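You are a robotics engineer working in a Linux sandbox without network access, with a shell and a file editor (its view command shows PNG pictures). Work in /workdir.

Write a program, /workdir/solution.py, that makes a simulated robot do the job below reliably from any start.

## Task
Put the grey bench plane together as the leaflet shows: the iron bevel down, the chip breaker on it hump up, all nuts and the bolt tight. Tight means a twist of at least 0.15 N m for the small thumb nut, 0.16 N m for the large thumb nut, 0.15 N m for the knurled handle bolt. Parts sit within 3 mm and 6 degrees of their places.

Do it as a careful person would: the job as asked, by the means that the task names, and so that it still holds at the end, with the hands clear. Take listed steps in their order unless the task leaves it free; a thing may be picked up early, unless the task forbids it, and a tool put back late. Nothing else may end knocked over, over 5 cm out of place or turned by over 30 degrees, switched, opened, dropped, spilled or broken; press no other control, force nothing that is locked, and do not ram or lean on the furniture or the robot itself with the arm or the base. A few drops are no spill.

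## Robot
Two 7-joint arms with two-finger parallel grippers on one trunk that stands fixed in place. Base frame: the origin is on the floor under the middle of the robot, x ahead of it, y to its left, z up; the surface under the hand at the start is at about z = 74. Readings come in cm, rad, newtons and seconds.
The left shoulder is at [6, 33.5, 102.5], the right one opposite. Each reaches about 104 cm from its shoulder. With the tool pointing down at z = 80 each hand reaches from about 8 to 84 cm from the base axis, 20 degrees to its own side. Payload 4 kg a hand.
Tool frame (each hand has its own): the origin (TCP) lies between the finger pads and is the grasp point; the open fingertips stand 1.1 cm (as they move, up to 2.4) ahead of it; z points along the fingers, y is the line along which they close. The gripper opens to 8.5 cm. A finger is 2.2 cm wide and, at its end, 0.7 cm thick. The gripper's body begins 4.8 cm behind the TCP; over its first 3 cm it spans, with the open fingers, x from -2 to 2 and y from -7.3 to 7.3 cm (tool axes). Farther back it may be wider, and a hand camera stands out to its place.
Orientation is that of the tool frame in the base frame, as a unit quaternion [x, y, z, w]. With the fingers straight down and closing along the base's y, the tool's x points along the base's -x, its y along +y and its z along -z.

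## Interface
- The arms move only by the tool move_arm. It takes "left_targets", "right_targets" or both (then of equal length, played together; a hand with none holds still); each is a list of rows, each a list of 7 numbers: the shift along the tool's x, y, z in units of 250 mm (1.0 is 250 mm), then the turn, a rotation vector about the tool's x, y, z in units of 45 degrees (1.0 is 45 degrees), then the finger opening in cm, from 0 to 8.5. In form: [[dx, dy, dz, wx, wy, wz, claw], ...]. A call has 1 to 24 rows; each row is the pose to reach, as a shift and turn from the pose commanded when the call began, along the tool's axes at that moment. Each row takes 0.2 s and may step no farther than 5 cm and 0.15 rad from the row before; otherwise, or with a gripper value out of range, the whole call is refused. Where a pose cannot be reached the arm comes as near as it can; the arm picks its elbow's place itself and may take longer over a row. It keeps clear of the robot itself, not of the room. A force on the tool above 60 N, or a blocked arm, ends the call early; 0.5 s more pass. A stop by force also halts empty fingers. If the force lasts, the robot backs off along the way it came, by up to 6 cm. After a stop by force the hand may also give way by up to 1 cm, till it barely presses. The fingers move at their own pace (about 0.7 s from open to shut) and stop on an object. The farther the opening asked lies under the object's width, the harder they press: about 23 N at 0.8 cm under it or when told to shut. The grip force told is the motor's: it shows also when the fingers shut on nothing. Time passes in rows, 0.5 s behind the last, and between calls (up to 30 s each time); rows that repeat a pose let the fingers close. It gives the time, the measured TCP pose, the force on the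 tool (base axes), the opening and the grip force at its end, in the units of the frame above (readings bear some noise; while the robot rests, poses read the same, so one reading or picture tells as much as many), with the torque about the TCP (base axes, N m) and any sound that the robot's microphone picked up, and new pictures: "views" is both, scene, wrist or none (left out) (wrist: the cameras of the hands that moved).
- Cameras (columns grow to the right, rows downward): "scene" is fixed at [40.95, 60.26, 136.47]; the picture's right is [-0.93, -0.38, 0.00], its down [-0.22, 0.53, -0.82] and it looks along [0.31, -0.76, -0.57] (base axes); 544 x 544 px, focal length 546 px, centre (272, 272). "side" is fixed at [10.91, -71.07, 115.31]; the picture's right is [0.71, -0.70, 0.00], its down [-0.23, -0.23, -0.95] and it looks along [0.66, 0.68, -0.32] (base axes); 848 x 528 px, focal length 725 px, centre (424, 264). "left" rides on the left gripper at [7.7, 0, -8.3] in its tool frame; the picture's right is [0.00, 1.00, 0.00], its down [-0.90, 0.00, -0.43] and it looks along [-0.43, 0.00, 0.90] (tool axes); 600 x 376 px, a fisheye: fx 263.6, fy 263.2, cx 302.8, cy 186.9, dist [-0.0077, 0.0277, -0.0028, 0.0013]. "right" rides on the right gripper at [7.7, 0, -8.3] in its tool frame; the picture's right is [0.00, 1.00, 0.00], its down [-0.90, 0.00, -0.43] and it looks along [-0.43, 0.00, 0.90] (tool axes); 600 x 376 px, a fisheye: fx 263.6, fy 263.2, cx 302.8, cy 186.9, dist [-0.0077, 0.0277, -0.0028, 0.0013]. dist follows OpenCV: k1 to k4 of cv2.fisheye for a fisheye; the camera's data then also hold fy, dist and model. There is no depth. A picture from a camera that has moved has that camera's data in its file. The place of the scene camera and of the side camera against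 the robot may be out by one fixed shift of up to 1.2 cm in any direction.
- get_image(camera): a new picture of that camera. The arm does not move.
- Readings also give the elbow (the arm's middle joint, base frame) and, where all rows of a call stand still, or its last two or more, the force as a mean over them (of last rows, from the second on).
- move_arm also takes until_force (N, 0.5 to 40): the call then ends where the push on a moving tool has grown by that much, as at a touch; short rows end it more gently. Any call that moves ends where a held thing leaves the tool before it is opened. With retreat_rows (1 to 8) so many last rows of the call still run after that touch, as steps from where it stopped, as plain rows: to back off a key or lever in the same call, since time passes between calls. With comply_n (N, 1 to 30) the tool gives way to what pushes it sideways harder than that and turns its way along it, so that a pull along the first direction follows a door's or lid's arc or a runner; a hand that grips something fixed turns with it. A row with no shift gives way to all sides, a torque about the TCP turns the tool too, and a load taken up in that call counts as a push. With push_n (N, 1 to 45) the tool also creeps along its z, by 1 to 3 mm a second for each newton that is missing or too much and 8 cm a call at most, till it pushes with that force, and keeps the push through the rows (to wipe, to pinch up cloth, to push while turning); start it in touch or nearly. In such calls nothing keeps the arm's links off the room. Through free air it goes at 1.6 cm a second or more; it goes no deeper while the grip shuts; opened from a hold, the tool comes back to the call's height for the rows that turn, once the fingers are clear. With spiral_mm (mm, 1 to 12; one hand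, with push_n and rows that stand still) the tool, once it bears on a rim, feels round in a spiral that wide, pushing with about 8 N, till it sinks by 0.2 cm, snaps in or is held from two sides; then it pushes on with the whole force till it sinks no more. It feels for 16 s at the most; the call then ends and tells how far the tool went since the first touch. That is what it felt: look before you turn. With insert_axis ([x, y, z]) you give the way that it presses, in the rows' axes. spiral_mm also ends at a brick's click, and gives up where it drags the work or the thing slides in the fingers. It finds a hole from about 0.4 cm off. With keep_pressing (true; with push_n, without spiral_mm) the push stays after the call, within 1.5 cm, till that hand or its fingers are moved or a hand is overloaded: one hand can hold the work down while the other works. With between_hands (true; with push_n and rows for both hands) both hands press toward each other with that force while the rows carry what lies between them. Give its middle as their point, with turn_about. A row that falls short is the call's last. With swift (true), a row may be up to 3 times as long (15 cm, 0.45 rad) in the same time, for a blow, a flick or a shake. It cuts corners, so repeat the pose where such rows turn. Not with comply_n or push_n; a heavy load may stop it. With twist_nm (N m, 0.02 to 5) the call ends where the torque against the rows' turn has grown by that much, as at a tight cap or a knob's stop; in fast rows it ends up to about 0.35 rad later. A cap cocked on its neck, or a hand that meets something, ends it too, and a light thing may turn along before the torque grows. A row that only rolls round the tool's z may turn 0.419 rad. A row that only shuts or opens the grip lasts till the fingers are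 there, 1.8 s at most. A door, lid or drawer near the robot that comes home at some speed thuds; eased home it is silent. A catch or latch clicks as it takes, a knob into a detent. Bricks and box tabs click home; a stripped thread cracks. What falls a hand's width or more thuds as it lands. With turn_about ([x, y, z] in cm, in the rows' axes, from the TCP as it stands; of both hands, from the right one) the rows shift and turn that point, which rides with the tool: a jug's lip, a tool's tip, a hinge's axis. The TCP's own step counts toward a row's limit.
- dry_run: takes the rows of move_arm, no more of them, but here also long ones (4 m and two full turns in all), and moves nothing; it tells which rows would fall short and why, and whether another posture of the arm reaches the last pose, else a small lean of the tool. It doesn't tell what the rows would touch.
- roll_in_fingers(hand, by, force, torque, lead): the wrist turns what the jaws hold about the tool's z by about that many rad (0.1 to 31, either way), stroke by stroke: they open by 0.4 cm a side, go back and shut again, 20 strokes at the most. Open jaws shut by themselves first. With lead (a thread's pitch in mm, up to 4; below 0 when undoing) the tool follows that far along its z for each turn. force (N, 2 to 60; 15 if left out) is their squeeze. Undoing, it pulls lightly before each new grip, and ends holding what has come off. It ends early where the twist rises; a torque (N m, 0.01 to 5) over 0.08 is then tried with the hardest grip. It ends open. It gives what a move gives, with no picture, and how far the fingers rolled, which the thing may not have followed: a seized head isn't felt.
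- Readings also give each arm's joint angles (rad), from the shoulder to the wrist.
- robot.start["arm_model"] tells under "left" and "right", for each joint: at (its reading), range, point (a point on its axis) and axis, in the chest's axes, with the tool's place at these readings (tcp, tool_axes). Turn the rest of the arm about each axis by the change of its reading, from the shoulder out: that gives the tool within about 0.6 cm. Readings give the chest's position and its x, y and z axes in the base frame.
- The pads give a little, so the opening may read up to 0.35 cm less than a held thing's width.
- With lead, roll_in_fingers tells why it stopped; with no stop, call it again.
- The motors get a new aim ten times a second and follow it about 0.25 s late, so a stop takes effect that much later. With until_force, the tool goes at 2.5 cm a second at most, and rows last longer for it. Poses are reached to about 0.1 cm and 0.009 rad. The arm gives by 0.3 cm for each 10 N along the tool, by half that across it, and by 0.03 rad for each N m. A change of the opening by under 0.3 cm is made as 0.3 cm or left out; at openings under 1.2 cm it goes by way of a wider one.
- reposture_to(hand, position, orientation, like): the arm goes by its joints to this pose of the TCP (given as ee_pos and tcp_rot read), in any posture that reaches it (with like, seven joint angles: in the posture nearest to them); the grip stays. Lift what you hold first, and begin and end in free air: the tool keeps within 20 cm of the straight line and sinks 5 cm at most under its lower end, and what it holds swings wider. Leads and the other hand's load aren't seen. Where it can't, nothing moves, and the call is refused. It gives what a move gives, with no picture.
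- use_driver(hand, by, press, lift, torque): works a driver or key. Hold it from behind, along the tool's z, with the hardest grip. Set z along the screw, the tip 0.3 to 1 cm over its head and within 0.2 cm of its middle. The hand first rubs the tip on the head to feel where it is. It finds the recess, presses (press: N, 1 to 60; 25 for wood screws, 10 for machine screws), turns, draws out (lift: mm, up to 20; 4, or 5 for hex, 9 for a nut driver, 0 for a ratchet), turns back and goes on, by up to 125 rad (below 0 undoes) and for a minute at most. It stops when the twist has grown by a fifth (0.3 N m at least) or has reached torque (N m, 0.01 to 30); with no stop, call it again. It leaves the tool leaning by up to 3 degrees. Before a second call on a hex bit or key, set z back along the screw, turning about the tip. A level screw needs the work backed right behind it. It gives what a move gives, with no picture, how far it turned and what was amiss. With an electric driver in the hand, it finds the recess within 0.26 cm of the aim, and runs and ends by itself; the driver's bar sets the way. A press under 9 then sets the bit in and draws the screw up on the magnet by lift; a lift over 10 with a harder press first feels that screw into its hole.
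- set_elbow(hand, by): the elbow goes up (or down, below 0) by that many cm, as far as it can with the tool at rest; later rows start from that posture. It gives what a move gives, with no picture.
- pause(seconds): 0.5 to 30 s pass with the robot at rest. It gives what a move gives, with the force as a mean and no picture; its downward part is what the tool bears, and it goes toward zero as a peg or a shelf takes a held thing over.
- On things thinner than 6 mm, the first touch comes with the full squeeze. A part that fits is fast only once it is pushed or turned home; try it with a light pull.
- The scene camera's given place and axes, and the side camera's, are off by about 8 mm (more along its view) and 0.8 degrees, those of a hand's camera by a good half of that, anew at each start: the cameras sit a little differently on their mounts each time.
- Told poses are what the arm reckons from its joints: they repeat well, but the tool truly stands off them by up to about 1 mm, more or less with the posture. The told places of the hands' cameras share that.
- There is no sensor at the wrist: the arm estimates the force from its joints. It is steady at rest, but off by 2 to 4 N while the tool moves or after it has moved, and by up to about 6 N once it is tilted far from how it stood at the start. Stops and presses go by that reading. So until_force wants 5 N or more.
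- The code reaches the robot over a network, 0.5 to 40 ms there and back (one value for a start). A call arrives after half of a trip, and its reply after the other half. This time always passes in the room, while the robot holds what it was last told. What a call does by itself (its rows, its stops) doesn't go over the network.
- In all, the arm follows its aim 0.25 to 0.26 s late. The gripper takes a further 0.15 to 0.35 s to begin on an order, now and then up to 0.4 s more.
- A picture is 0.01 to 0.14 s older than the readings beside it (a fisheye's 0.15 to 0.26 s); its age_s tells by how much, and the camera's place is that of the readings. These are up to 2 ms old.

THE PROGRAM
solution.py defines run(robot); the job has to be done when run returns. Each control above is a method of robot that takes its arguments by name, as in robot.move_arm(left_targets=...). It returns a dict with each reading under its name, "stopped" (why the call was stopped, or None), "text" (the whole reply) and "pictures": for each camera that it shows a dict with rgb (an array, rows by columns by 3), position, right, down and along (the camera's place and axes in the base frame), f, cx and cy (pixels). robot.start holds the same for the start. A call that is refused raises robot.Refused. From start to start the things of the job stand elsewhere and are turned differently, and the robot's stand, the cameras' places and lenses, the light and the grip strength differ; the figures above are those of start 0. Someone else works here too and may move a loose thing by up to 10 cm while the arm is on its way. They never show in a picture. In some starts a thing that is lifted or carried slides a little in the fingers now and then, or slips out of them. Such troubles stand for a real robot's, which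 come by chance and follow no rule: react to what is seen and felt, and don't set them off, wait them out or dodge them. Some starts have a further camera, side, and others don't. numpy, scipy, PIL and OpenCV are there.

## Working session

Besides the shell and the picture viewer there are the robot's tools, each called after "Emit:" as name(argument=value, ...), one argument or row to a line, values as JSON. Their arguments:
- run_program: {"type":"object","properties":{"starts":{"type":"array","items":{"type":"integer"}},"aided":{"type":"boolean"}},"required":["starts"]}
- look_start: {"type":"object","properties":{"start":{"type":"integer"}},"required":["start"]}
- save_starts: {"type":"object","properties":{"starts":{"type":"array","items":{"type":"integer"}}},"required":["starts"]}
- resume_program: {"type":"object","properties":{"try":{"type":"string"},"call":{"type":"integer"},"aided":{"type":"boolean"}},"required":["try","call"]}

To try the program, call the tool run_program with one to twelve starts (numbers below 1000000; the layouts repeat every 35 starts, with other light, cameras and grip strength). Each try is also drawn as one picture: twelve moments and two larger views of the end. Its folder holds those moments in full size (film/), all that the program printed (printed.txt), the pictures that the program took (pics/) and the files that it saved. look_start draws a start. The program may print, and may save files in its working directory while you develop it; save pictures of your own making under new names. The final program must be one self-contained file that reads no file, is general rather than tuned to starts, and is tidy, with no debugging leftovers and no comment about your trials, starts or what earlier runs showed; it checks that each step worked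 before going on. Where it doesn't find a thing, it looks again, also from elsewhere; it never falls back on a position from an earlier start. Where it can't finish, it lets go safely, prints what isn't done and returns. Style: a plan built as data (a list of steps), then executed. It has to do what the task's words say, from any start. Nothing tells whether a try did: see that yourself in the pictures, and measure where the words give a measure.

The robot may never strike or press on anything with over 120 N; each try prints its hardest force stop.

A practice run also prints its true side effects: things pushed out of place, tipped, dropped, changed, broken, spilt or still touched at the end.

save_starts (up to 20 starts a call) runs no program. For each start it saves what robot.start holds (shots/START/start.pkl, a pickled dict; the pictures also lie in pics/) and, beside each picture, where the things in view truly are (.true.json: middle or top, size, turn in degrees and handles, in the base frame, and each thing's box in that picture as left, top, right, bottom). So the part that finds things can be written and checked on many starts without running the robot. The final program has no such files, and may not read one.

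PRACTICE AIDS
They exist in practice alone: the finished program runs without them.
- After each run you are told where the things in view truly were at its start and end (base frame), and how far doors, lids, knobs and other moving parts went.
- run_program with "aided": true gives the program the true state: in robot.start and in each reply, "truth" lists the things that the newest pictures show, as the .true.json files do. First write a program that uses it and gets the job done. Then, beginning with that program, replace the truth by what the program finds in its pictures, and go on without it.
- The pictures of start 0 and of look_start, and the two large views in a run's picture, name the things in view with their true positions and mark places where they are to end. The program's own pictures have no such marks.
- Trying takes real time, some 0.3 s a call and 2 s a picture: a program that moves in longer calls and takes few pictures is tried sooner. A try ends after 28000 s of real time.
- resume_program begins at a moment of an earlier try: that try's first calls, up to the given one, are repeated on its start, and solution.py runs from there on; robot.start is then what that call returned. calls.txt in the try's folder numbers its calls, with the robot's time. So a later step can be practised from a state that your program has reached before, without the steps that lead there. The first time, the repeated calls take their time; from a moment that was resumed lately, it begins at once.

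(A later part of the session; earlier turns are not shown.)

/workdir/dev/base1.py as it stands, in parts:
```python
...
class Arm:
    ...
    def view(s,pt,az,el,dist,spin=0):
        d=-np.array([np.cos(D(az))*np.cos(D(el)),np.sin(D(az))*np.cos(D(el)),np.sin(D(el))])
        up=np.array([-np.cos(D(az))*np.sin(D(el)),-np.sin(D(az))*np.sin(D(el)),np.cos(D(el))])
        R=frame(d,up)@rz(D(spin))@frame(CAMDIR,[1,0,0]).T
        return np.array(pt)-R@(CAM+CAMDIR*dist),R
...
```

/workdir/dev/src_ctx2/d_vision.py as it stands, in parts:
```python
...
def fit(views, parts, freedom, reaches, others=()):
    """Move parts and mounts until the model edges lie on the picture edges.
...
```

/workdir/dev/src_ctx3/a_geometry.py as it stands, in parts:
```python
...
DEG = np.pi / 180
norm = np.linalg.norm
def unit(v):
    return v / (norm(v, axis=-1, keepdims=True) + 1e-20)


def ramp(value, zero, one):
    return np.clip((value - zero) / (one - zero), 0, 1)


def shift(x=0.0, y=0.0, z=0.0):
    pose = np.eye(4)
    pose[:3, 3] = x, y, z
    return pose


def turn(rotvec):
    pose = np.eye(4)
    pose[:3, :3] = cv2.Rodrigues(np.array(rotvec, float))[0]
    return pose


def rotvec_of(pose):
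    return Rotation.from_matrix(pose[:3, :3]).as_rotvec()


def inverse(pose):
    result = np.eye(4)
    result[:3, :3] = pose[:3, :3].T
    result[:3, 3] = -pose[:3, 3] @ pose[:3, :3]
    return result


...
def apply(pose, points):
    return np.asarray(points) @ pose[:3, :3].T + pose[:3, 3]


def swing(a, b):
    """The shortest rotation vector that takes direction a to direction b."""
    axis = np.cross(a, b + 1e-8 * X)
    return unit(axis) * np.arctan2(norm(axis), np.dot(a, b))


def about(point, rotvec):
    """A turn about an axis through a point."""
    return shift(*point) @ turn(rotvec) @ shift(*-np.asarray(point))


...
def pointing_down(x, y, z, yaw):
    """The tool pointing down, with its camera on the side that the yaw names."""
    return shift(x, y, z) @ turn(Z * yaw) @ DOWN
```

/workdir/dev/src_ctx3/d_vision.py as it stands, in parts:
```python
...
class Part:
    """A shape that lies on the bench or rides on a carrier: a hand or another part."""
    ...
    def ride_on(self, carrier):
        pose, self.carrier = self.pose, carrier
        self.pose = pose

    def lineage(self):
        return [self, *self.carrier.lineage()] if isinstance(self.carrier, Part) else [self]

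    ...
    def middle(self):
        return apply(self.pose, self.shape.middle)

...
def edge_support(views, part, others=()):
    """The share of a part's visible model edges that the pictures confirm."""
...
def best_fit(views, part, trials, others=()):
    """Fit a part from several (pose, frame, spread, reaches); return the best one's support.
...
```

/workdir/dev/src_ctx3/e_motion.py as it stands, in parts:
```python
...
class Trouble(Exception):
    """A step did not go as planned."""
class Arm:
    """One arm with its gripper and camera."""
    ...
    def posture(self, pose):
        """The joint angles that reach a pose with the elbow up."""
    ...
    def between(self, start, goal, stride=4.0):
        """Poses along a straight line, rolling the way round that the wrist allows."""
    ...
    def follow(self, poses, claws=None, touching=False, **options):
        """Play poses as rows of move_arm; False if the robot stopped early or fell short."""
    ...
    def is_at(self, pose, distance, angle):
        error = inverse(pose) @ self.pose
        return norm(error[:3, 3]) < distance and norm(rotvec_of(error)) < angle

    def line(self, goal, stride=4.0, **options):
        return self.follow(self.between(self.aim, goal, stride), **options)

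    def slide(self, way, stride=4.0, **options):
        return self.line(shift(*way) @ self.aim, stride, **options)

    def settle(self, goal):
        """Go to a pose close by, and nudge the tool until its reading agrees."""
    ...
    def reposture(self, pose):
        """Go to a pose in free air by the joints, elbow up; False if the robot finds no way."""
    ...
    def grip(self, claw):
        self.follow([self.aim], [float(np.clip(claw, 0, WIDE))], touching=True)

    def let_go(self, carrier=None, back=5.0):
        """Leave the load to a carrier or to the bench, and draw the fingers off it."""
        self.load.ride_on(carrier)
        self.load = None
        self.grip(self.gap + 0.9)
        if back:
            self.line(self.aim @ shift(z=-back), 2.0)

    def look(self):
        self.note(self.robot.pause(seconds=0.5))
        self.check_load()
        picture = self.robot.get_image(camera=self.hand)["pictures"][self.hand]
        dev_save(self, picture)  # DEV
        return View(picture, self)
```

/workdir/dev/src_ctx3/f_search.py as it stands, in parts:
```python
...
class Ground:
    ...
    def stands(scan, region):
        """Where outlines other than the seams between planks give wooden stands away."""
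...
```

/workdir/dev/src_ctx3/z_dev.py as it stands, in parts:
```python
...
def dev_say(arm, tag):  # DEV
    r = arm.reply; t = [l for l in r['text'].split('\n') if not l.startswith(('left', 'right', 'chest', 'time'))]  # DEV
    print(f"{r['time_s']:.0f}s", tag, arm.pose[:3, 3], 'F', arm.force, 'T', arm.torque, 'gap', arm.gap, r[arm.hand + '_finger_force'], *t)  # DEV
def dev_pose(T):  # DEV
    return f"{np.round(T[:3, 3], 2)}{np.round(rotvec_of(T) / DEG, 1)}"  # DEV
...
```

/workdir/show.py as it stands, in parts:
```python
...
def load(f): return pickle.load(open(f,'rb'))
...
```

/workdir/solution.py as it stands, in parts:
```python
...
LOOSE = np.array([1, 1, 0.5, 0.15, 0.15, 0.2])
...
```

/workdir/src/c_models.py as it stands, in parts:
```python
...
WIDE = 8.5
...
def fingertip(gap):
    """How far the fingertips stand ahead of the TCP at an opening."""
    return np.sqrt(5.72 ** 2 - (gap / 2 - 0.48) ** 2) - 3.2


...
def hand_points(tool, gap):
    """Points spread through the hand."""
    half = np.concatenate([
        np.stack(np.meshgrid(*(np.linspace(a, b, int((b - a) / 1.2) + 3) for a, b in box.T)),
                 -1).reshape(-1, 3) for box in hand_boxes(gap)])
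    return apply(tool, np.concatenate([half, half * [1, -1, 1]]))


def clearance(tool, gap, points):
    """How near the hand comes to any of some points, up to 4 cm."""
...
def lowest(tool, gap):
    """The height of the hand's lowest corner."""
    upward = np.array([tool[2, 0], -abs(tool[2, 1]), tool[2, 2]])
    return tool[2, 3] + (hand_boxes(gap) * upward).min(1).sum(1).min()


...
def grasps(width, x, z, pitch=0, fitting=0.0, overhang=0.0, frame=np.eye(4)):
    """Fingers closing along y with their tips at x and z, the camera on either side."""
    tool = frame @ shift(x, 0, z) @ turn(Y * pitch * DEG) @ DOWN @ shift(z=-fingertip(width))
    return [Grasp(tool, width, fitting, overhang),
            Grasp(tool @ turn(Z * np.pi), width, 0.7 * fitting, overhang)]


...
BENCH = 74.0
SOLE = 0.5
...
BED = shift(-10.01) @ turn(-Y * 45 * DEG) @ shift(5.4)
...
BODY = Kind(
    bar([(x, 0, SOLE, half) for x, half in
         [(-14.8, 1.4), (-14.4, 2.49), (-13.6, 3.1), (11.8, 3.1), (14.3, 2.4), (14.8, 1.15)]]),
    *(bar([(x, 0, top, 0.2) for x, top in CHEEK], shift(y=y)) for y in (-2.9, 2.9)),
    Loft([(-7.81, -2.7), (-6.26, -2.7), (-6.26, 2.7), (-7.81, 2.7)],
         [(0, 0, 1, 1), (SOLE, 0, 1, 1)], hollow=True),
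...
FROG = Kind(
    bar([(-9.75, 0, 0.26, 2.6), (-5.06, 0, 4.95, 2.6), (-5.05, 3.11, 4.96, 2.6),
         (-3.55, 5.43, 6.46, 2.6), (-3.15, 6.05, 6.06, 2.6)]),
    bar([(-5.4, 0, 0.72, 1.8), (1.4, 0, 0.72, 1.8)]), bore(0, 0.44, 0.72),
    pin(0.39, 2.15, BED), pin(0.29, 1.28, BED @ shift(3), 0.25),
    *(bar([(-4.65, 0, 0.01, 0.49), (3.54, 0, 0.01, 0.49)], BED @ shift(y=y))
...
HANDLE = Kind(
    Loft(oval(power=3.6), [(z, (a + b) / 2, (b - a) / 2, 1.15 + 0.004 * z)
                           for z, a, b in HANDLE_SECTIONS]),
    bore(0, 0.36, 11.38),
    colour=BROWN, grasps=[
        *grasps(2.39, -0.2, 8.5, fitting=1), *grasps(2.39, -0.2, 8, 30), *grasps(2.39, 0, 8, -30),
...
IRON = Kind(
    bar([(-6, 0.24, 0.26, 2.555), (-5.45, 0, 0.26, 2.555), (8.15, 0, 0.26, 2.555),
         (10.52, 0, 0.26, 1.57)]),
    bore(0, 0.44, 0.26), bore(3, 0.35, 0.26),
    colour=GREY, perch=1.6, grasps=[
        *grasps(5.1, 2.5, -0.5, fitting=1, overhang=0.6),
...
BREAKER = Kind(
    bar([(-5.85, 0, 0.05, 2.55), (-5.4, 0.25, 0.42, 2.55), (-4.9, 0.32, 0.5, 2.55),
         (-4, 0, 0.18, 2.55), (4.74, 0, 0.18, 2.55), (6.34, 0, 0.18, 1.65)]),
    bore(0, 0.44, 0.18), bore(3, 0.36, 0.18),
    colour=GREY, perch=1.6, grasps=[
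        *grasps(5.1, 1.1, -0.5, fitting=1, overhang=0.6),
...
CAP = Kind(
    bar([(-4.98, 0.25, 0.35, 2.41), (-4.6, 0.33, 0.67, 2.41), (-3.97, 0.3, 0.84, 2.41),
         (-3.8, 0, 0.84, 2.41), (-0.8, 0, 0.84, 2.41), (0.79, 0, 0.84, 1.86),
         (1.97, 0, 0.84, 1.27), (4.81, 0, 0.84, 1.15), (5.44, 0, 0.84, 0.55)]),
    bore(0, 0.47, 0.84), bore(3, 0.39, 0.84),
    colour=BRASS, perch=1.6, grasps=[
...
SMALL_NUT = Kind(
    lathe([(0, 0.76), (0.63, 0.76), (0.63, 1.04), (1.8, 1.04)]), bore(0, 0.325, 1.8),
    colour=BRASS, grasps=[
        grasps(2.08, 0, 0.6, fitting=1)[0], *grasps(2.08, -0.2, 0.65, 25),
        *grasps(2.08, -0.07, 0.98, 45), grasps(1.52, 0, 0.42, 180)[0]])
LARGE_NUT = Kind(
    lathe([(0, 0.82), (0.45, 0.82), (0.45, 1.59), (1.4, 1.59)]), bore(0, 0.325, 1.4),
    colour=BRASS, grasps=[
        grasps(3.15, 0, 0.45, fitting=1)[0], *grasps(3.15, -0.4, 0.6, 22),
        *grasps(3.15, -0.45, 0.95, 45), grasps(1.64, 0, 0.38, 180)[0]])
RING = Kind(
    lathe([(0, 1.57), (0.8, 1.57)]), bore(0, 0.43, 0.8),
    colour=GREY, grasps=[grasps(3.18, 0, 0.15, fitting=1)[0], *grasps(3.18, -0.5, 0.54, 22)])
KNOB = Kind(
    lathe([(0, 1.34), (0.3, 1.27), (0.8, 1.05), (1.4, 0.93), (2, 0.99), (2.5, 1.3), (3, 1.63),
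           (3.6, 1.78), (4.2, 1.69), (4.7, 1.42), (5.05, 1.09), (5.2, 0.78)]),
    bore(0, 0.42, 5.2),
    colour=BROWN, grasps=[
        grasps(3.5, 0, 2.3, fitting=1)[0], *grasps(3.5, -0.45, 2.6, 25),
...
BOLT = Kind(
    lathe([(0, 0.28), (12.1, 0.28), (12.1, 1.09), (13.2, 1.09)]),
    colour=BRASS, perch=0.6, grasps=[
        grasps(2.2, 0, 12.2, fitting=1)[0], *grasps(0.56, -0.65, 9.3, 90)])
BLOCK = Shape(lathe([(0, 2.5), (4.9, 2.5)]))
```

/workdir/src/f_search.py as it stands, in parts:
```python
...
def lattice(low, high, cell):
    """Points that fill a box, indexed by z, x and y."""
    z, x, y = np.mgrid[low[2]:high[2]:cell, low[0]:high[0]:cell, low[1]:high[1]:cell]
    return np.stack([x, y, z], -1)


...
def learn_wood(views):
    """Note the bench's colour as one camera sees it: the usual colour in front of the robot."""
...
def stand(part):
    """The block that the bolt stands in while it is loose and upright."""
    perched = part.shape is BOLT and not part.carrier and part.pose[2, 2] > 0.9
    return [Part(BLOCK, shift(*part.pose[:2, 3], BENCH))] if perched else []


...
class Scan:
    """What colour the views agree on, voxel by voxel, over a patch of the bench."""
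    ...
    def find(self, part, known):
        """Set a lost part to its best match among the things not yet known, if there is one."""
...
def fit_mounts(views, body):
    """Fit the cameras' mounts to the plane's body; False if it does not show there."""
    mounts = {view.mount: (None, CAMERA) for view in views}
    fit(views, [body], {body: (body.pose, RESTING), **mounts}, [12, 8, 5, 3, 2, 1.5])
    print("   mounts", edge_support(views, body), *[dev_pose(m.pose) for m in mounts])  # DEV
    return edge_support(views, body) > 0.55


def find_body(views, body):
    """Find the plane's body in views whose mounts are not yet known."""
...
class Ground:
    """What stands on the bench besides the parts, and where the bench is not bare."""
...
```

```bash
cd /workdir && cat > src/g_bench.py <<'EOF'


# ---------------------------------------------------------------- planning

SIGHT_LINE = np.linspace((7.7, 0, -8.3), (2.4, 0, -1), 10)


@dataclass
class Stage:
    """Where a part changes holds: on the bench, or in the air if a taker is named."""

    pose: np.ndarray
    taker: Arm = None
    grasp: Grasp = None
    twin: np.ndarray = None


def rate(arm, grasp, tool, obstacles):
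    """How well an arm gets its tool to a pose for a grasp, from 0 to 1."""
    if lowest(tool, grasp.width) + grasp.overhang < BENCH - 0.1:
        return 0.0
    ease = min(arm.ease(tool), arm.ease(tool @ shift(z=-6)))
    if ease <= 0:
        return 0.0
    tool = tool @ shift(z=-1.7 * grasp.overhang)
    room = min(clearance(tool, grasp.width, obstacles.data), *(
        clearance(tool @ shift(z=-back), grasp.opening, obstacles.data) for back in (0, 2.5, 5, 10)))
    sight = obstacles.query(apply(tool, SIGHT_LINE))[0].min()
    comfort = 0.88 + 0.03 * room - 0.02 * abs(arm.posture(tool)[6])
    return np.sqrt(ease) * ramp(room, 0.1, 0.6) * ramp(sight, -0.3, 1.5) * comfort


class Planner:
    """What is known of the things on the bench, and the ways that it leaves the arms."""

    CARRY = BENCH + 3.8
    MEETING = shift(54, 0, 99)

    def __init__(self, robot, kinds):
        self.arms = [Arm(robot, "right"), Arm(robot, "left")]
        self.parts = {name: Part(kind, np.eye(4), lost=True) for name, kind in kinds.items()}
        self.body = self.parts["body"]
        self.fixtures, self.taken = np.empty((0, 3)), np.empty((0, 2))

    def known(self):
        found = [part for part in self.parts.values() if not part.lost]
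        return found + [block for part in found for block in stand(part)]

    def other(self, arm):
        return self.arms[1 - self.arms.index(arm)]

    def obstacles(self, without=None):
        return np.concatenate([self.fixtures, *(
            part.points for part in self.known() if without not in part.lineage())])

    def obstacles_near(self, pose, without):
        points = self.obstacles(without)
        return cKDTree(points[norm(points - pose[:3, 3], axis=1) < 35])

    def clear_height(self, arm, path):
        """The least height of the tool at which the hand and its load get along a path."""
        other = self.other(arm)
        tree = cKDTree(np.r_[self.obstacles(arm.load), hand_points(other.pose, other.gap)])
        carried = hand_points(np.eye(4), max(arm.gap, arm.claw))
        if arm.load:
            carried = np.r_[carried, apply(arm.load.place, arm.load.shape.skin)]
        height = min(pose[2, 3] for pose in path)
        for pose in path:
            while height < 125:
                points = apply(arm.raised(pose, height), carried)
                gaps = tree.query(points, distance_upper_bound=2.2)[0]
                if points[:, 2].min() > self.CARRY and np.isinf(gaps).all():
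                    break
                height = max(height, pose[2, 3]) + 1
        return height

    def best_hold(self, arm, grasp, part, pose, obstacles=None):
        """The merit of a grasp for a part at a pose, and the twin of the pose that earns it."""
        obstacles = obstacles or self.obstacles_near(pose, part)
        tool = inverse(part.place) if (arm.load, arm.grasp) == (part, grasp) else grasp.tool
        merits = [rate(arm, grasp, pose @ twin @ tool, obstacles) for twin in part.shape.twins]
        return max(merits), pose @ part.shape.twins[np.argmax(merits)]

    def best_twin(self, arm, grasp, part, pose):
        merit, twin = self.best_hold(arm, grasp, part, pose)
        if not merit:
            raise Trouble("there is no room for the hand")
        return twin

    def merits(self, part, pose, fitting=False):
        """The merit of each pair of arm and grasp for a part at a pose."""
        obstacles, merits = self.obstacles_near(pose, part), {}
        for arm, grasp in itertools.product(self.arms, part.shape.grasps):
            worth = grasp.fitting if fitting else 1
            merits[arm, grasp] = worth and worth * self.best_hold(arm, grasp, part, pose, obstacles)[0]
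        return merits

    def free_places(self, part, rest, yaws):
        """For each yaw, the roomiest place for a part that is near both arms."""
        tree = cKDTree(np.r_[self.taken, self.obstacles(part)[:, :2]])
        spots = lattice((36, -33, BENCH), (76, 34, BENCH + 1), 1.5).reshape(-1, 3)
        stretch = np.max([norm((spots - arm.shoulder)[:, :2], axis=1) for arm in self.arms], 0)
        skin = part.shape.skin[::len(part.shape.skin) // int(15 * part.shape.radius) + 1]
        for yaw in yaws[:1 if part.shape.round and abs(rest[2, 2]) > 0.99 else None]:
            pose = turn(Z * yaw * DEG) @ rest
            room = tree.query(spots[:, None, :2] + apply(pose, skin)[:, :2])[0].min(1).clip(0, 4)
            merit = room - 0.04 * stretch - 0.4 * (stretch - 66).clip(0) - 100 * (room < 1)
            if room.max() >= 1:
                yield shift(*spots[merit.argmax()]) @ pose

    def changes_on_bench(self, part):
        """The ways from one hold to another by putting the part down in between."""
        for rest in part.shape.rests if not part.shape.perch else []:
            for pose in self.free_places(part, rest, range(0, 360, 60)):
                holds = [entry for entry in self.merits(part, pose).items() if entry[1]]
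                for (first, a), (second, b) in itertools.permutations(holds, 2):
                    yield first, second, (0.5 if rest[2, 2] > 0.99 else 0.3) * a * b, Stage(pose)

    def changes_in_air(self, part):
        """The ways from one hold to another by passing the part from hand to hand."""
        kind, (right, left) = part.shape, self.arms
        obstacles = self.obstacles_near(self.MEETING, part)
        for a, b, twin in itertools.product(kind.grasps, kind.grasps, kind.twins[::3]):
            tool_a, tool_b = a.tool, twin @ b.tool
            facing = tool_a[:3, 2] - tool_b[:3, 2]
            room = norm(facing) > 1.2 and min(
                clearance(tool_a, gap_a, hand_points(tool_b, gap_b)) for gap_a, gap_b in
                [(a.width, b.width), (a.width, b.opening), (a.opening, b.width)])
            if room > 0.2:
                level = turn(swing(unit(facing), Y)) @ shift(*-kind.middle)
                pose = max((self.MEETING @ turn(Y * k * 30 * DEG) @ level for k in range(12)),
                           key=lambda pose: min(right.ease(pose @ tool_a), left.ease(pose @ tool_b)))
                merit = 0.25 * ramp(room, 0, 0.6) * rate(right, a, pose @ tool_a, obstacles) * rate(
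                    left, b, pose @ tool_b, obstacles)
                yield (right, a), (left, b), merit, Stage(pose, left, b, twin)
                yield (left, b), (right, a), merit, Stage(pose @ twin, right, a, inverse(twin))

    def route(self, part, goal):
        """The arm and grasp that start a part on its way to a goal, and its next stage if any."""
        value = self.merits(part, goal, fitting=True)
        if part.carrier in self.arms:
            start = {(part.carrier, part.carrier.grasp): 1}
        else:
            start = self.merits(part, part.pose)
        ideal, stages = max(start.values()) * max(value.values()), {}

        def worth(hold):
            return start[hold] * value[hold]

        if max(map(worth, start)) < 0.3 * ideal:
            changes = [*self.changes_on_bench(part), *self.changes_in_air(part)]
            for first, second, merit, stage in changes * 3:
                if merit * value[second] > value[first]:
                    value[first], stages[first] = merit * value[second], stage
        best = max(start, key=worth)
        print(f"   route {best[0].hand} g{part.shape.grasps.index(best[1])} {start[best]:.2f}*{value[best]:.2f} of {ideal:.2f}", best in stages and (dev_pose(stages[best].pose), bool(stages[best].taker)))  # DEV
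        if not worth(best):
            raise Trouble("no hand can get it there")
        return *best, stages.get(best)


# ---------------------------------------------------------------- handling

FINE, COARSE = [6, 3, 2, 1.5], [18, 12, 8, 5, 3, 2, 1.5]


class Handler(Planner):
    """Finds the parts and carries them about."""

    # Where the left arm looks at the bench from: x, y, yaw and tilt. The right one mirrors it.
    STATIONS = [(40, 35, 70, 0), (62, 32, 10, 20), (62, 8, -20, 20),
                (56, 8, -100, 0), (40, 12, -30, 0), (50, -5, 50, 0)]
    STANDOFF = shift(z=-4.5)

    def travel(self, arm, goal, alone=True):
        """Go up, across and down, no higher than it takes to clear everything."""
        other = self.other(arm)
        if alone and not other.is_at(other.home, 3, 0.3):
            self.travel(other, other.home, alone=False)
        path = [arm.aim, *arm.between(arm.aim, goal)]
        height = self.clear_height(arm, path)
        across = [arm.raised(pose, height) for pose in path]
        corners = [arm.aim, *across[:1] * 2 * bool(height > arm.aim[2, 3]), *across[1:-1],
                   *across[-1:] * 2 * bool(height > goal[2, 3]), goal]
        if arm.follow([row for a, b in zip(corners, corners[1:]) for row in arm.between(a, b, 4.5)]):
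            dev_drift(arm)  # DEV
            return
        dev_say(arm, "SHORT " + dev_pose(inverse(goal) @ arm.pose) + str(arm.joints))  # DEV
        if arm.stopped:
            raise Trouble("the hand met something on its way")
        arm.line(arm.raised(arm.aim, max(height + 8, 104)))
        if not (arm.reposture(arm.raised(goal, max(height + 8, 104))) and arm.line(goal)):
            raise Trouble("the arm does not get there")

    def look_from(self, arm, pose):
        pose = arm.raised(pose, self.clear_height(arm, [pose]))
        if not arm.is_at(pose, 0.5, 0.05):
            self.travel(arm, pose)
        return arm.look()

    def look_round(self, arm, point):
        """Views of a point on the bench from three sides."""
        x, y = (point - arm.shoulder)[:2]
        centre = point[:2] - 4 * unit(np.array([x, y]))
        return [self.look_from(arm, pointing_down(*centre, z, np.arctan2(y, x) + yaw * DEG)
                               @ shift(abs(yaw) / 25)) for yaw, z in [(-90, 98), (0, 93), (90, 98)]]

    def sweep(self):
        """Views of the whole bench."""
        return [self.look_from(arm, pointing_down(x, y * arm.side, 104, yaw * DEG * arm.side)
                               @ turn(Y * tilt * DEG))
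                for arm in self.arms for x, y, yaw, tilt in self.STATIONS]

    def survey(self):
        """Calibrate the hand cameras, find the parts and map what else is on the bench."""
        for arm in self.arms:
            if not arm.reposture(arm.home):
                arm.line(arm.home)
        views = self.sweep()
        for arm in self.arms:
            learn_wood([view for view in views if view.arm is arm])
        if not find_body(views, self.body):
            raise Trouble("the plane's body is nowhere to be seen")
        for arm in self.arms[::-1]:
            views += self.look_round(arm, self.body.middle)
        if not fit_mounts(views, self.body):
            raise Trouble("the plane's body is not where it was")
        self.body.lost = False
        scan = Scan(views, *WORKSPACE)
        for part in sorted(self.parts.values(), key=lambda part: -part.shape.radius):
            if part.lost:
                iron = self.parts["iron"]
                part.pose = (iron if part.shape is BREAKER and not iron.lost else self.body).pose
                scan.find(part, self.known())
        ground = Ground(scan, self.known())
        blocks = [part.points for part in self.known() if part.shape is BLOCK]
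        self.fixtures, self.taken = np.concatenate([ground.points, *blocks]), ground.taken

    def search(self, part):
        """Look for a lost part round its last place, and then over the whole bench."""
        arm = min(self.arms, key=lambda arm: (not arm.load, norm(arm.shoulder - part.middle)))
        if not arm.load:
            arm.claw = WIDE
        last = np.clip(part.middle, (42, -45, 0), (85, 42, 200))
        views = self.look_round(arm, last)
        Scan(views, last[:2] - 22, last[:2] + 22).find(part, self.known())
        if part.lost:
            Scan(views + self.sweep(), *WORKSPACE).find(part, self.known())
        if part.lost:
            raise Trouble("it is nowhere to be seen")

    def locate(self, views, part):
        """Fit a loose part to close views of it."""
        frame = shift(*part.middle)
        trials = [(part.pose, frame, NEARBY, [8, 4, 2, 1.5]), (part.pose, frame, NEARBY, COARSE)]
        trials += [(shift(*part.middle[:2], BENCH) @ rest, frame, NEARBY, COARSE)
                   for rest in part.shape.rests if part.shape.round and abs(rest[2, 2]) > 0.99]
        trials += [(part.pose, frame, LOOSE, COARSE[1:])]
        support = best_fit(views, part, trials, self.known())
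        dev_check("locate", part, support, views)  # DEV
        if support < 0.45:
            part.pose, part.lost = trials[0][0], True
            raise Trouble("it is not where it was")

    def locate_load(self, view, carried=True):
        """Fit what a hand holds; once it has been carried, it may have slid in the fingers."""
        arm, part = view.arm, view.arm.load
        held, points, frame = part.pose, part.points, arm.pose @ shift(z=fingertip(arm.gap) - 0.6)
        support = best_fit([view], part, [(held, frame, GRIPPED, FINE)])
        moved = norm(part.points - points, axis=1).mean()
        if support < 0.45 or (carried and moved > 0.06 + 0.01 * part.shape.radius):
            print(f"   SLID? {support:.2f} {moved:.2f}")  # DEV
            support = best_fit([view], part, [(held, frame, SLID, FINE), (held, frame, SLID, COARSE)])
        dev_check(f"load {moved:.2f} " + dev_pose(part.place @ arm.grasp.tool), part, support, [view])  # DEV

    def reach_in(self, arm, tool):
        """Bring the open fingers in from the standoff, feeling for anything in their way."""
        arm.line(tool @ self.STANDOFF)
        for _ in range(3):
            if arm.line(tool, 0.5, until_force=8) or arm.is_at(tool, 0.25, 0.05):
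                return
        dev_say(arm, "BLOCKED " + dev_pose(inverse(tool) @ arm.pose))  # DEV
        tips = [(0, side * (arm.gap / 2 + 0.6), fingertip(arm.gap) + 0.1) for side in (-1, 1)]
        self.fixtures = np.r_[self.fixtures, apply(arm.pose, tips)]
        arm.line(tool @ self.STANDOFF)
        raise Trouble("something is in the way of the fingers")

    def grab(self, arm, part, grasp):
        tool = part.pose @ grasp.tool
        tool = shift(z=max(0, BENCH + 0.05 - lowest(tool, grasp.width))) @ tool
        self.reach_in(arm, tool)
        arm.grip(0)
        dev_say(arm, "grab")  # DEV
        if abs(arm.gap - grasp.width) > 0.35:
            arm.grip(grasp.opening)
            arm.line(tool @ self.STANDOFF)
            raise Trouble("the fingers missed it")
        part.ride_on(arm)
        arm.load, arm.grasp = part, grasp
        error = part.place @ grasp.tool
        part.place = shift(*error[:3, 3] * (X + Z)) @ turn(rotvec_of(error) * Y) @ inverse(grasp.tool)

    def take(self, arm, part, grasp):
        arm.claw, views = grasp.opening, []
        part.pose = self.best_twin(arm, grasp, part, part.pose)
        views.append(self.look_from(arm, part.pose @ grasp.tool @ shift(0, 6, -11)))
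        self.locate(views, part)
        part.pose = self.best_twin(arm, grasp, part, part.pose)
        self.travel(arm, part.pose @ grasp.tool @ self.STANDOFF)
        views.append(arm.look())
        self.locate(views, part)
        part.pose = self.best_twin(arm, grasp, part, part.pose)
        self.grab(arm, part, grasp)
        self.locate_load(arm.look(), carried=False)
        arm.slide(2 * Z, 1.0)

    def put_down(self, arm, pose):
        pose = self.best_twin(arm, arm.grasp, arm.load, pose)
        self.travel(arm, shift(z=2) @ pose @ inverse(arm.load.place))
        self.locate_load(arm.look())
        tool = shift(z=-0.1) @ pose @ inverse(arm.load.place)
        if not arm.line(tool, 0.3, until_force=6) and not arm.is_at(tool, 0.3, 0.05):
            arm.line(tool, 0.3, until_force=8)
        dev_say(arm, "put down " + dev_pose(inverse(tool) @ arm.pose))  # DEV
        part = arm.load
        arm.let_go()
        part.pose = pose

    def hand_over(self, giver, stage):
        part, taker = giver.load, stage.taker
        self.travel(giver, stage.pose @ inverse(part.place))
        self.locate_load(giver.look())
        copied = Part(part.shape, part.pose @ stage.twin)
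        taker.claw = stage.grasp.opening
        self.travel(taker, copied.pose @ stage.grasp.tool @ shift(z=-10), alone=False)
        self.grab(taker, copied, stage.grasp)
        part.carrier, part.place, taker.load = taker, copied.place, part
        giver.let_go(taker, back=10)
        self.locate_load(taker.look(), carried=False)

    def fetch(self, part, goal):
        """Get a part into a hand that can put it at a goal, and return that arm."""
        if part.lost:
            self.search(part)
        for _ in range(4):
            arm, grasp, stage = self.route(part, goal)
            if arm.load is not part:
                self.take(arm, part, grasp)
            if not stage:
                return arm
            if stage.taker:
                self.hand_over(arm, stage)
            else:
                self.put_down(arm, stage.pose)
        raise Trouble("no hand got the right hold on it")
EOF
cat > src/h_job.py <<'EOF'


# ---------------------------------------------------------------- assembly

@dataclass
class Seat:
    """Where a part belongs on its base."""

    kind: Kind
    base: str
    place: np.ndarray
    entry: float  # how far above its place it first meets its stud, pins or hole
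    thread: float = 0.0  # how far above its place its thread takes


SEATS = {
    "frog": Seat(FROG, "body", shift(3.6, 0, SOLE), 4.1),
    "frog nut": Seat(SMALL_NUT, "body", shift(3.6, 0, 1.22), 0.88, 0.76),
    "handle": Seat(HANDLE, "body", shift(10.6, 0, SOLE), 0.9),
    "bolt": Seat(BOLT, "handle", shift(z=-0.4), 11.78, 0.45),
    "iron": Seat(IRON, "frog", BED, 2.15),
    "breaker": Seat(BREAKER, "frog", BED @ shift(z=0.26), 1.89),
    "cap": Seat(CAP, "frog", BED @ shift(z=0.44), 1.71),
    "large nut": Seat(LARGE_NUT, "frog", BED @ shift(z=1.28), 0.87, 0.75),
    "ring": Seat(RING, "body", shift(-12.21, 0, SOLE), 6.72),
    "knob": Seat(KNOB, "body", shift(-12.21, 0, 1.3), 5.92),
    "knob nut": Seat(SMALL_NUT, "body", shift(-12.21, 0, 6.5), 0.72, 0.7),
}


class Assembler(Handler):
    """Puts the plane together."""

    LEAD = 0.125  # cm that a thread advances in a turn
    FRICTION = 0.55  # force at which the pads slip, over their squeeze
    CREEP = 0.0013  # N m of twist that a thread gains in a second under slipping pads
    FIRST_TURN = 0.7
    NUDGES = [(0, 0), (0.15, 0), (-0.15, 0), (0, 0.15), (0, -0.15), (0.3, 0), (-0.3, 0)]

    def __init__(self, robot):
        super().__init__(robot, {"body": BODY, **{name: seat.kind for name, seat in SEATS.items()}})

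    def pose_of(self, seat):
        return self.parts[seat.base].pose @ seat.place

    def prospects(self, pose):
        """How well the arms could bring the parts to their seats with the body at a pose."""
        fixtures, merits = cKDTree(self.fixtures), []
        for name, seat in SEATS.items():
            part, grasp = self.parts[name], seat.kind.grasps[0]
            goal = (pose @ SEATS[seat.base].place if seat.base in SEATS else pose) @ seat.place
            merits.append(max(
                self.best_hold(arm, grasp, part, goal, fixtures)[0]
                * (1 if self.best_hold(arm, grasp, part, part.pose, fixtures)[0]
                   else 0.2 if seat.kind.perch else 0.7) for arm in self.arms))
        print("   prospects", dev_pose(pose), np.round(merits, 2))  # DEV
        return 0.7 * min(merits) + 0.3 * np.mean(merits)

    def arrange(self):
        """Move the body if the arms could not work well on it where it stands."""
        if self.body.lost:
            self.search(self.body)
        present = 0 if self.body.carrier else self.prospects(self.body.pose)
        if present < 0.5:
            places = list(self.free_places(self.body, BODY.rests[0], range(-120, 1, 15)))
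            merits = [self.prospects(place) for place in places]
            if max(merits, default=0) > present + 0.1:
                place = places[np.argmax(merits)]
                self.put_down(self.fetch(self.body, place), place)

    def locate_plane(self, views, seat):
        """Fit the plane to close views of a seat."""
        body, base, known = self.body, self.parts[seat.base], self.known()
        marks = [part for part in known
                 if body in part.lineage() and (part is base or part.shape in (BODY, FROG))]
        flat = shift(*body.pose[:2, 3], BENCH) @ turn(Z * np.arctan2(*body.pose[1::-1, 0]))
        freedom = {body: (shift(*self.pose_of(seat)[:3, 3]), NUDGED)}
        if base is not body and not any(part.carrier is base for part in known):
            freedom[base] = base.pose, PINNED
        for base.place, body.place, reaches in [(base.place, flat, FINE), (base.place, flat, COARSE)]:
            fit(views, marks, freedom, reaches, known)
            dev_check("plane " + (dev_pose(base.place) if len(freedom) > 1 else ""), body, edge_support(views, body, known), views, marks)  # DEV
            if edge_support(views, body, known) > 0.5:
                return
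        body.pose, body.lost = flat, True
        raise Trouble("the plane is not where it was")

    def align(self, arm, seat):
        """Bring the load just over its seat, by eye."""
        part = arm.load
        twin = inverse(self.pose_of(seat)) @ self.best_twin(arm, arm.grasp, part, self.pose_of(seat))
        above = shift(z=seat.entry + 0.7) @ turn(Z * bool(seat.thread) * self.FIRST_TURN / 2) @ twin

        def hover():
            return self.pose_of(seat) @ above @ inverse(part.place)

        views = [self.look_from(arm, hover() @ shift(0, aside, -1.5)) for aside in (6.5, -6.5)]
        self.locate_load(views[-1])
        self.locate_plane(views, seat)
        self.travel(arm, hover() @ shift(z=-1.5))
        for _ in range(3):
            arm.settle(hover())
            views.append(arm.look())
            self.locate_load(views[-1])
            self.locate_plane(views, seat)
            dev_say(arm, "hover " + dev_pose(inverse(self.pose_of(seat) @ above) @ part.pose))  # DEV
            if arm.is_at(hover(), 0.2, 0.03):
                break
        arm.settle(hover())

    def lower(self, arm, seat):
        """Feed the load down to its place or its thread, feeling round for the way if it sticks."""
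        pose = self.pose_of(seat)
        axis, spirals = pose[:3, 2], 0

        def way_left():
            return (inverse(pose) @ arm.load.pose)[2] @ [*seat.kind.middle, 1] - (
                seat.kind.middle[2] + seat.thread)

        goal = shift(*-axis * (way_left() + 0.3)) @ arm.aim
        for _ in range(10):
            before = way_left()
            arm.line(goal, np.clip(before / 20, 0.15, 0.4), until_force=6)
            dev_say(arm, f"lower {way_left():.2f} " + dev_pose(inverse(pose) @ arm.load.pose))  # DEV
            if way_left() < 0.3 + 0.7 * arm.grasp.overhang + 0.2 * seat.thread:
                return
            if before - way_left() < 0.15:
                spirals += 1
                if spirals > 2:
                    break
                arm.follow([arm.aim], push_n=8, spiral_mm=1 + 2 * spirals,
                           insert_axis=(-axis @ arm.aim[:3, :3]).tolist())
                dev_say(arm, f"SPIRAL {way_left():.2f} " + dev_pose(inverse(pose) @ arm.load.pose))  # DEV
                arm.aim = arm.pose
                goal = shift(*-axis * (way_left() + 0.3)) @ arm.aim
        raise Trouble("it does not go down on its seat")

    def catch_thread(self, arm, seat):
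        """Turn the load on the mouth of its thread until a pull no longer lifts it."""
        axis, landed = self.pose_of(seat)[:3, 2], arm.pose
        for nudge in [None, *self.NUDGES]:
            if nudge:
                arm.slide(0.4 * axis, 0.1, until_force=8)
                arm.settle(shift(*0.6 * axis) @ landed @ shift(*nudge))
                arm.slide(-1.0 * axis, 0.15, until_force=6)
            arm.slide(-0.15 * axis, touching=True)
            arm.follow([about(arm.load.middle, -axis * angle) @ arm.aim
                        for angle in np.linspace(0, self.FIRST_TURN, 7)[1:]], touching=True)
            pressed = arm.pose
            arm.slide(0.42 * axis, touching=True)
            dev_say(arm, f"catch {nudge} rise {(arm.pose - pressed)[:3, 3] @ axis:.2f} " + dev_pose(inverse(self.pose_of(seat)) @ arm.load.pose))  # DEV
            if (arm.pose - pressed)[:3, 3] @ axis < 0.12:
                arm.slide(-0.2 * axis, touching=True)
                return
        raise Trouble("the thread does not take")

    def inspect(self, arm, name):
        """Look whether a part is on its seat, and return its height above its place."""
        part, seat = self.parts[name], SEATS[name]
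        part.ride_on(self.parts[seat.base])
        part.lost, views, vantage = False, [], arm.aim
        for aside in (0, 6, -6):
            views.append(self.look_from(arm, vantage @ shift(0, aside, -abs(aside) / 2)))
            self.locate_plane(views, seat)
            pose = self.pose_of(seat)
            trials = [(pose @ shift(z=z), pose, SEATED, FINE) for z in sorted({0, seat.thread})]
            support = best_fit(views, part, trials, self.known())
            error = inverse(pose) @ part.pose
            dev_check("inspect " + dev_pose(error), part, support, views)  # DEV
            if (support > 0.4 and norm(error[:2, 3]) < 0.3 and error[2, 3] < seat.thread + 0.45
                    and norm(rotvec_of(error)) < 6 * DEG):
                part.place = seat.place @ shift(*error[:2, 3], error[2, 3] * bool(seat.thread))
                return error[2, 3]
        part.pose, part.lost = pose, True
        part.ride_on(None)
        raise Trouble("it is not on its seat")

    def put_on(self, name):
        part, seat = self.parts[name], SEATS[name]
        if self.body.lost:
            self.search(self.body)
        if self.body in part.lineage():
            self.inspect(self.stand_over(name)[0], name)
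            return
        arm = self.fetch(part, self.pose_of(seat))
        self.align(arm, seat)
        hover = arm.aim
        try:
            self.lower(arm, seat)
            if seat.thread:
                self.catch_thread(arm, seat)
            arm.let_go(self.parts[seat.base])
        except Trouble:
            arm.line(hover @ shift(z=-1.5), 0.5, until_force=15)
            if arm.load:
                raise
        self.inspect(arm, name)

    def stand_over(self, name):
        """Bring a hand over a seated part; return its arm and the part's twin that it suits."""
        part, pose = self.parts[name], self.pose_of(SEATS[name])
        grasp = part.shape.grasps[0]
        arm = max(self.arms, key=lambda arm: self.best_hold(arm, grasp, part, pose)[0]
                  / (30 + norm((arm.pose - pose)[:3, 3])))
        twin = self.best_twin(arm, grasp, part, pose)
        arm.claw = grasp.width + 0.9
        self.travel(arm, twin @ grasp.tool @ self.STANDOFF)
        return arm, inverse(pose) @ twin

    def free_roll(self, arm, part, tool):
        """How far the open hand can roll back and forth round a part."""
        points = self.obstacles(part)
        points = points[apply(inverse(tool), points)[:, 2] < fingertip(arm.gap) + 0.1]

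        def free(angle):
            rolled = tool @ turn(Z * angle)
            return arm.ease(rolled) > 0 and clearance(rolled, arm.gap, points) > 0.2

        return [[0, *itertools.takewhile(free, way * np.arange(0.05, 1.16, 0.05))][-1]
                for way in (-1, 1)]

    def wind(self, arm, width, arc, turns):
        """Run a part down its thread by quick strokes with a light squeeze."""
        back = [arm.aim @ turn(-Z * angle) for angle in np.linspace(0, arc, int(arc / 0.4) + 2)]
        claws = [width + 0.7] * len(back) + [width - 0.55] * len(back)
        strokes = 12 // len(back)
        for _ in range(int(2 * np.pi * turns / (arc * strokes)) + 1):
            if not arm.follow((back + back[::-1]) * strokes, claws * strokes, touching=True):
                dev_say(arm, "WIND STOPPED")  # DEV
                break

    def wrench(self, arm, width, arc, twist):
        """Turn slowly with slipping pads until a twist has built up; whether the part resists."""
        arm.grip(0)
        claw, slipping = 0, self.FRICTION * arm.squeeze * width / 200
        if slipping > 2 * twist:
            claw, slipping = width - 0.55, 0.55 * slipping
        seconds = np.clip((1.3 * twist - slipping) / self.CREEP, 20, 100)
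        end, stops, idle, loaded = arm.aim, np.linspace(-arc, 0, int(arc / 0.15) + 2), [], []
        while 2.5 * len(loaded) < seconds:
            for angle in stops[::-1]:
                arm.follow([end @ turn(Z * angle)], [width + 0.7], touching=True)
                idle.append(arm.torque @ end[:3, 2])
            arm.grip(claw)
            for angles in np.linspace(stops[:-1], stops[1:], 11)[1:].T:
                arm.follow([end @ turn(Z * angle) for angle in angles], touching=True)
                loaded.append(arm.torque @ end[:3, 2])
        dev_say(arm, f"wrench {np.mean(idle) - np.mean(loaded[2:]):.3f} of {slipping:.3f} n {len(loaded)} sd {np.std(idle):.2f} {np.std(loaded):.2f}")  # DEV
        return np.mean(idle) - np.mean(loaded[2:]) > 0.5 * slipping

    def tighten(self, name, twist):
        part, seat = self.parts[name], SEATS[name]
        if part.lost or self.body.lost or self.body not in part.lineage():
            self.put_on(name)
        arm, twin = self.stand_over(name)
        height, grasp = self.inspect(arm, name), seat.kind.grasps[0]
        tool = self.pose_of(seat) @ twin @ grasp.tool
        back, forth = self.free_roll(arm, part, tool)
        print(f"   roll {back:.2f} {forth:.2f} height {height:.2f}")  # DEV
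        if forth - back < 0.2:
            raise Trouble("there is no room to turn it")
        self.reach_in(arm, tool)
        arm.settle(tool @ turn(Z * forth))
        self.wind(arm, grasp.width, forth - back, max(height, 0) / self.LEAD + 0.5)
        resists = self.wrench(arm, grasp.width, min(forth - back, 1.3), twist)
        arm.grip(grasp.width + 0.9)
        arm.line(tool)
        arm.line(tool @ self.STANDOFF, 2.0)
        if self.inspect(arm, name) > 0.2 or not resists:
            raise Trouble("it is not tight yet")

    def withdraw(self):
        """Put down whatever a hand still holds, and take both hands clear."""
        for arm in self.arms:
            if arm.load:
                places = [place for rest in arm.load.shape.rests
                          for place in self.free_places(arm.load, rest, range(0, 360, 60))]
                self.put_down(arm, max(places, key=lambda place: self.best_hold(
                    arm, arm.grasp, arm.load, place)[0]))
        for arm in self.arms:
            self.travel(arm, arm.home, alone=False)


# -------------------------------------------------------------------- plan

@dataclass
class Step:
    title: str
    action: object
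    arguments: tuple = ()


PLAN = [
    Step("look over the bench", Assembler.survey),
    Step("stand the body within reach", Assembler.arrange),
    Step("seat the frog", Assembler.put_on, ("frog",)),
    Step("start a small thumb nut on the frog's stud", Assembler.put_on, ("frog nut",)),
    Step("tighten the frog's nut", Assembler.tighten, ("frog nut", 0.15)),
    Step("set the handle on its pins", Assembler.put_on, ("handle",)),
    Step("start the bolt through the handle", Assembler.put_on, ("bolt",)),
    Step("tighten the handle bolt", Assembler.tighten, ("bolt", 0.15)),
    Step("lay the iron on the frog, bevel down", Assembler.put_on, ("iron",)),
    Step("lay the chip breaker on the iron, hump up", Assembler.put_on, ("breaker",)),
    Step("lay the lever cap on the chip breaker", Assembler.put_on, ("cap",)),
    Step("start the large thumb nut", Assembler.put_on, ("large nut",)),
    Step("tighten the large thumb nut", Assembler.tighten, ("large nut", 0.16)),
    Step("put the ring on the front stud", Assembler.put_on, ("ring",)),
    Step("put the knob on the ring", Assembler.put_on, ("knob",)),
    Step("start a small thumb nut on the knob's stud", Assembler.put_on, ("knob nut",)),
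    Step("tighten the knob's nut", Assembler.tighten, ("knob nut", 0.15)),
]
WITHDRAW = Step("take the hands clear", Assembler.withdraw)
ATTEMPTS = 6


def carry_out(step, assembler, robot):
    """Try a step until its checks pass; False if they never do."""
    for _ in range(ATTEMPTS):
        try:
            dev_step(step, assembler)  # DEV
            step.action(assembler, *step.arguments)
            return True
        except (Trouble, robot.Refused) as trouble:
            print(f"Trying to {step.title}: {trouble}.")
    return False


def run(robot):
    assembler = Assembler(robot)
    left = list(PLAN)
    dev_restore(assembler, left)  # DEV
    while left and carry_out(left[0], assembler, robot):
        left.pop(0)
    if not carry_out(WITHDRAW, assembler, robot):
        left.append(WITHDRAW)
    for step in left:
        print(f"Not done: {step.title}.")
    if not left:
        print("The plane is together.")
EOF
cat /tmp/o1.txt /tmp/o2.txt
```

```text
37 106 20075 frog:1.3/0.79/0.1 iron:1.7/0.88/0.1 breaker:1.7/0.86/0.0 cap:1.6/0.80/0.1 handle:1.3/0.86/0.4 knob:1.5/0.82/0.1 ring:1.2/0.91/0.0/z-1.0 large:1.7/0.85/0.1 nut1:1.4/0.72/0.1 nut2:1.4/0.79/0.1 bolt:1.1/0.73/0.6
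62 103 25190 frog:1.5/0.89/0.1 iron:1.7/0.91/0.1 breaker:1.8/0.88/0.1 cap:1.6/0.85/0.1 handle:1.3/0.67/0.9 knob:1.4/0.84/0.1 ring:0.4/0.30/49.0 large:1.6/0.86/0.1 nut1:1.6/0.88/0.0 nut2:1.5/0.85/0.1 bolt:1.4/0.91/0.1
```

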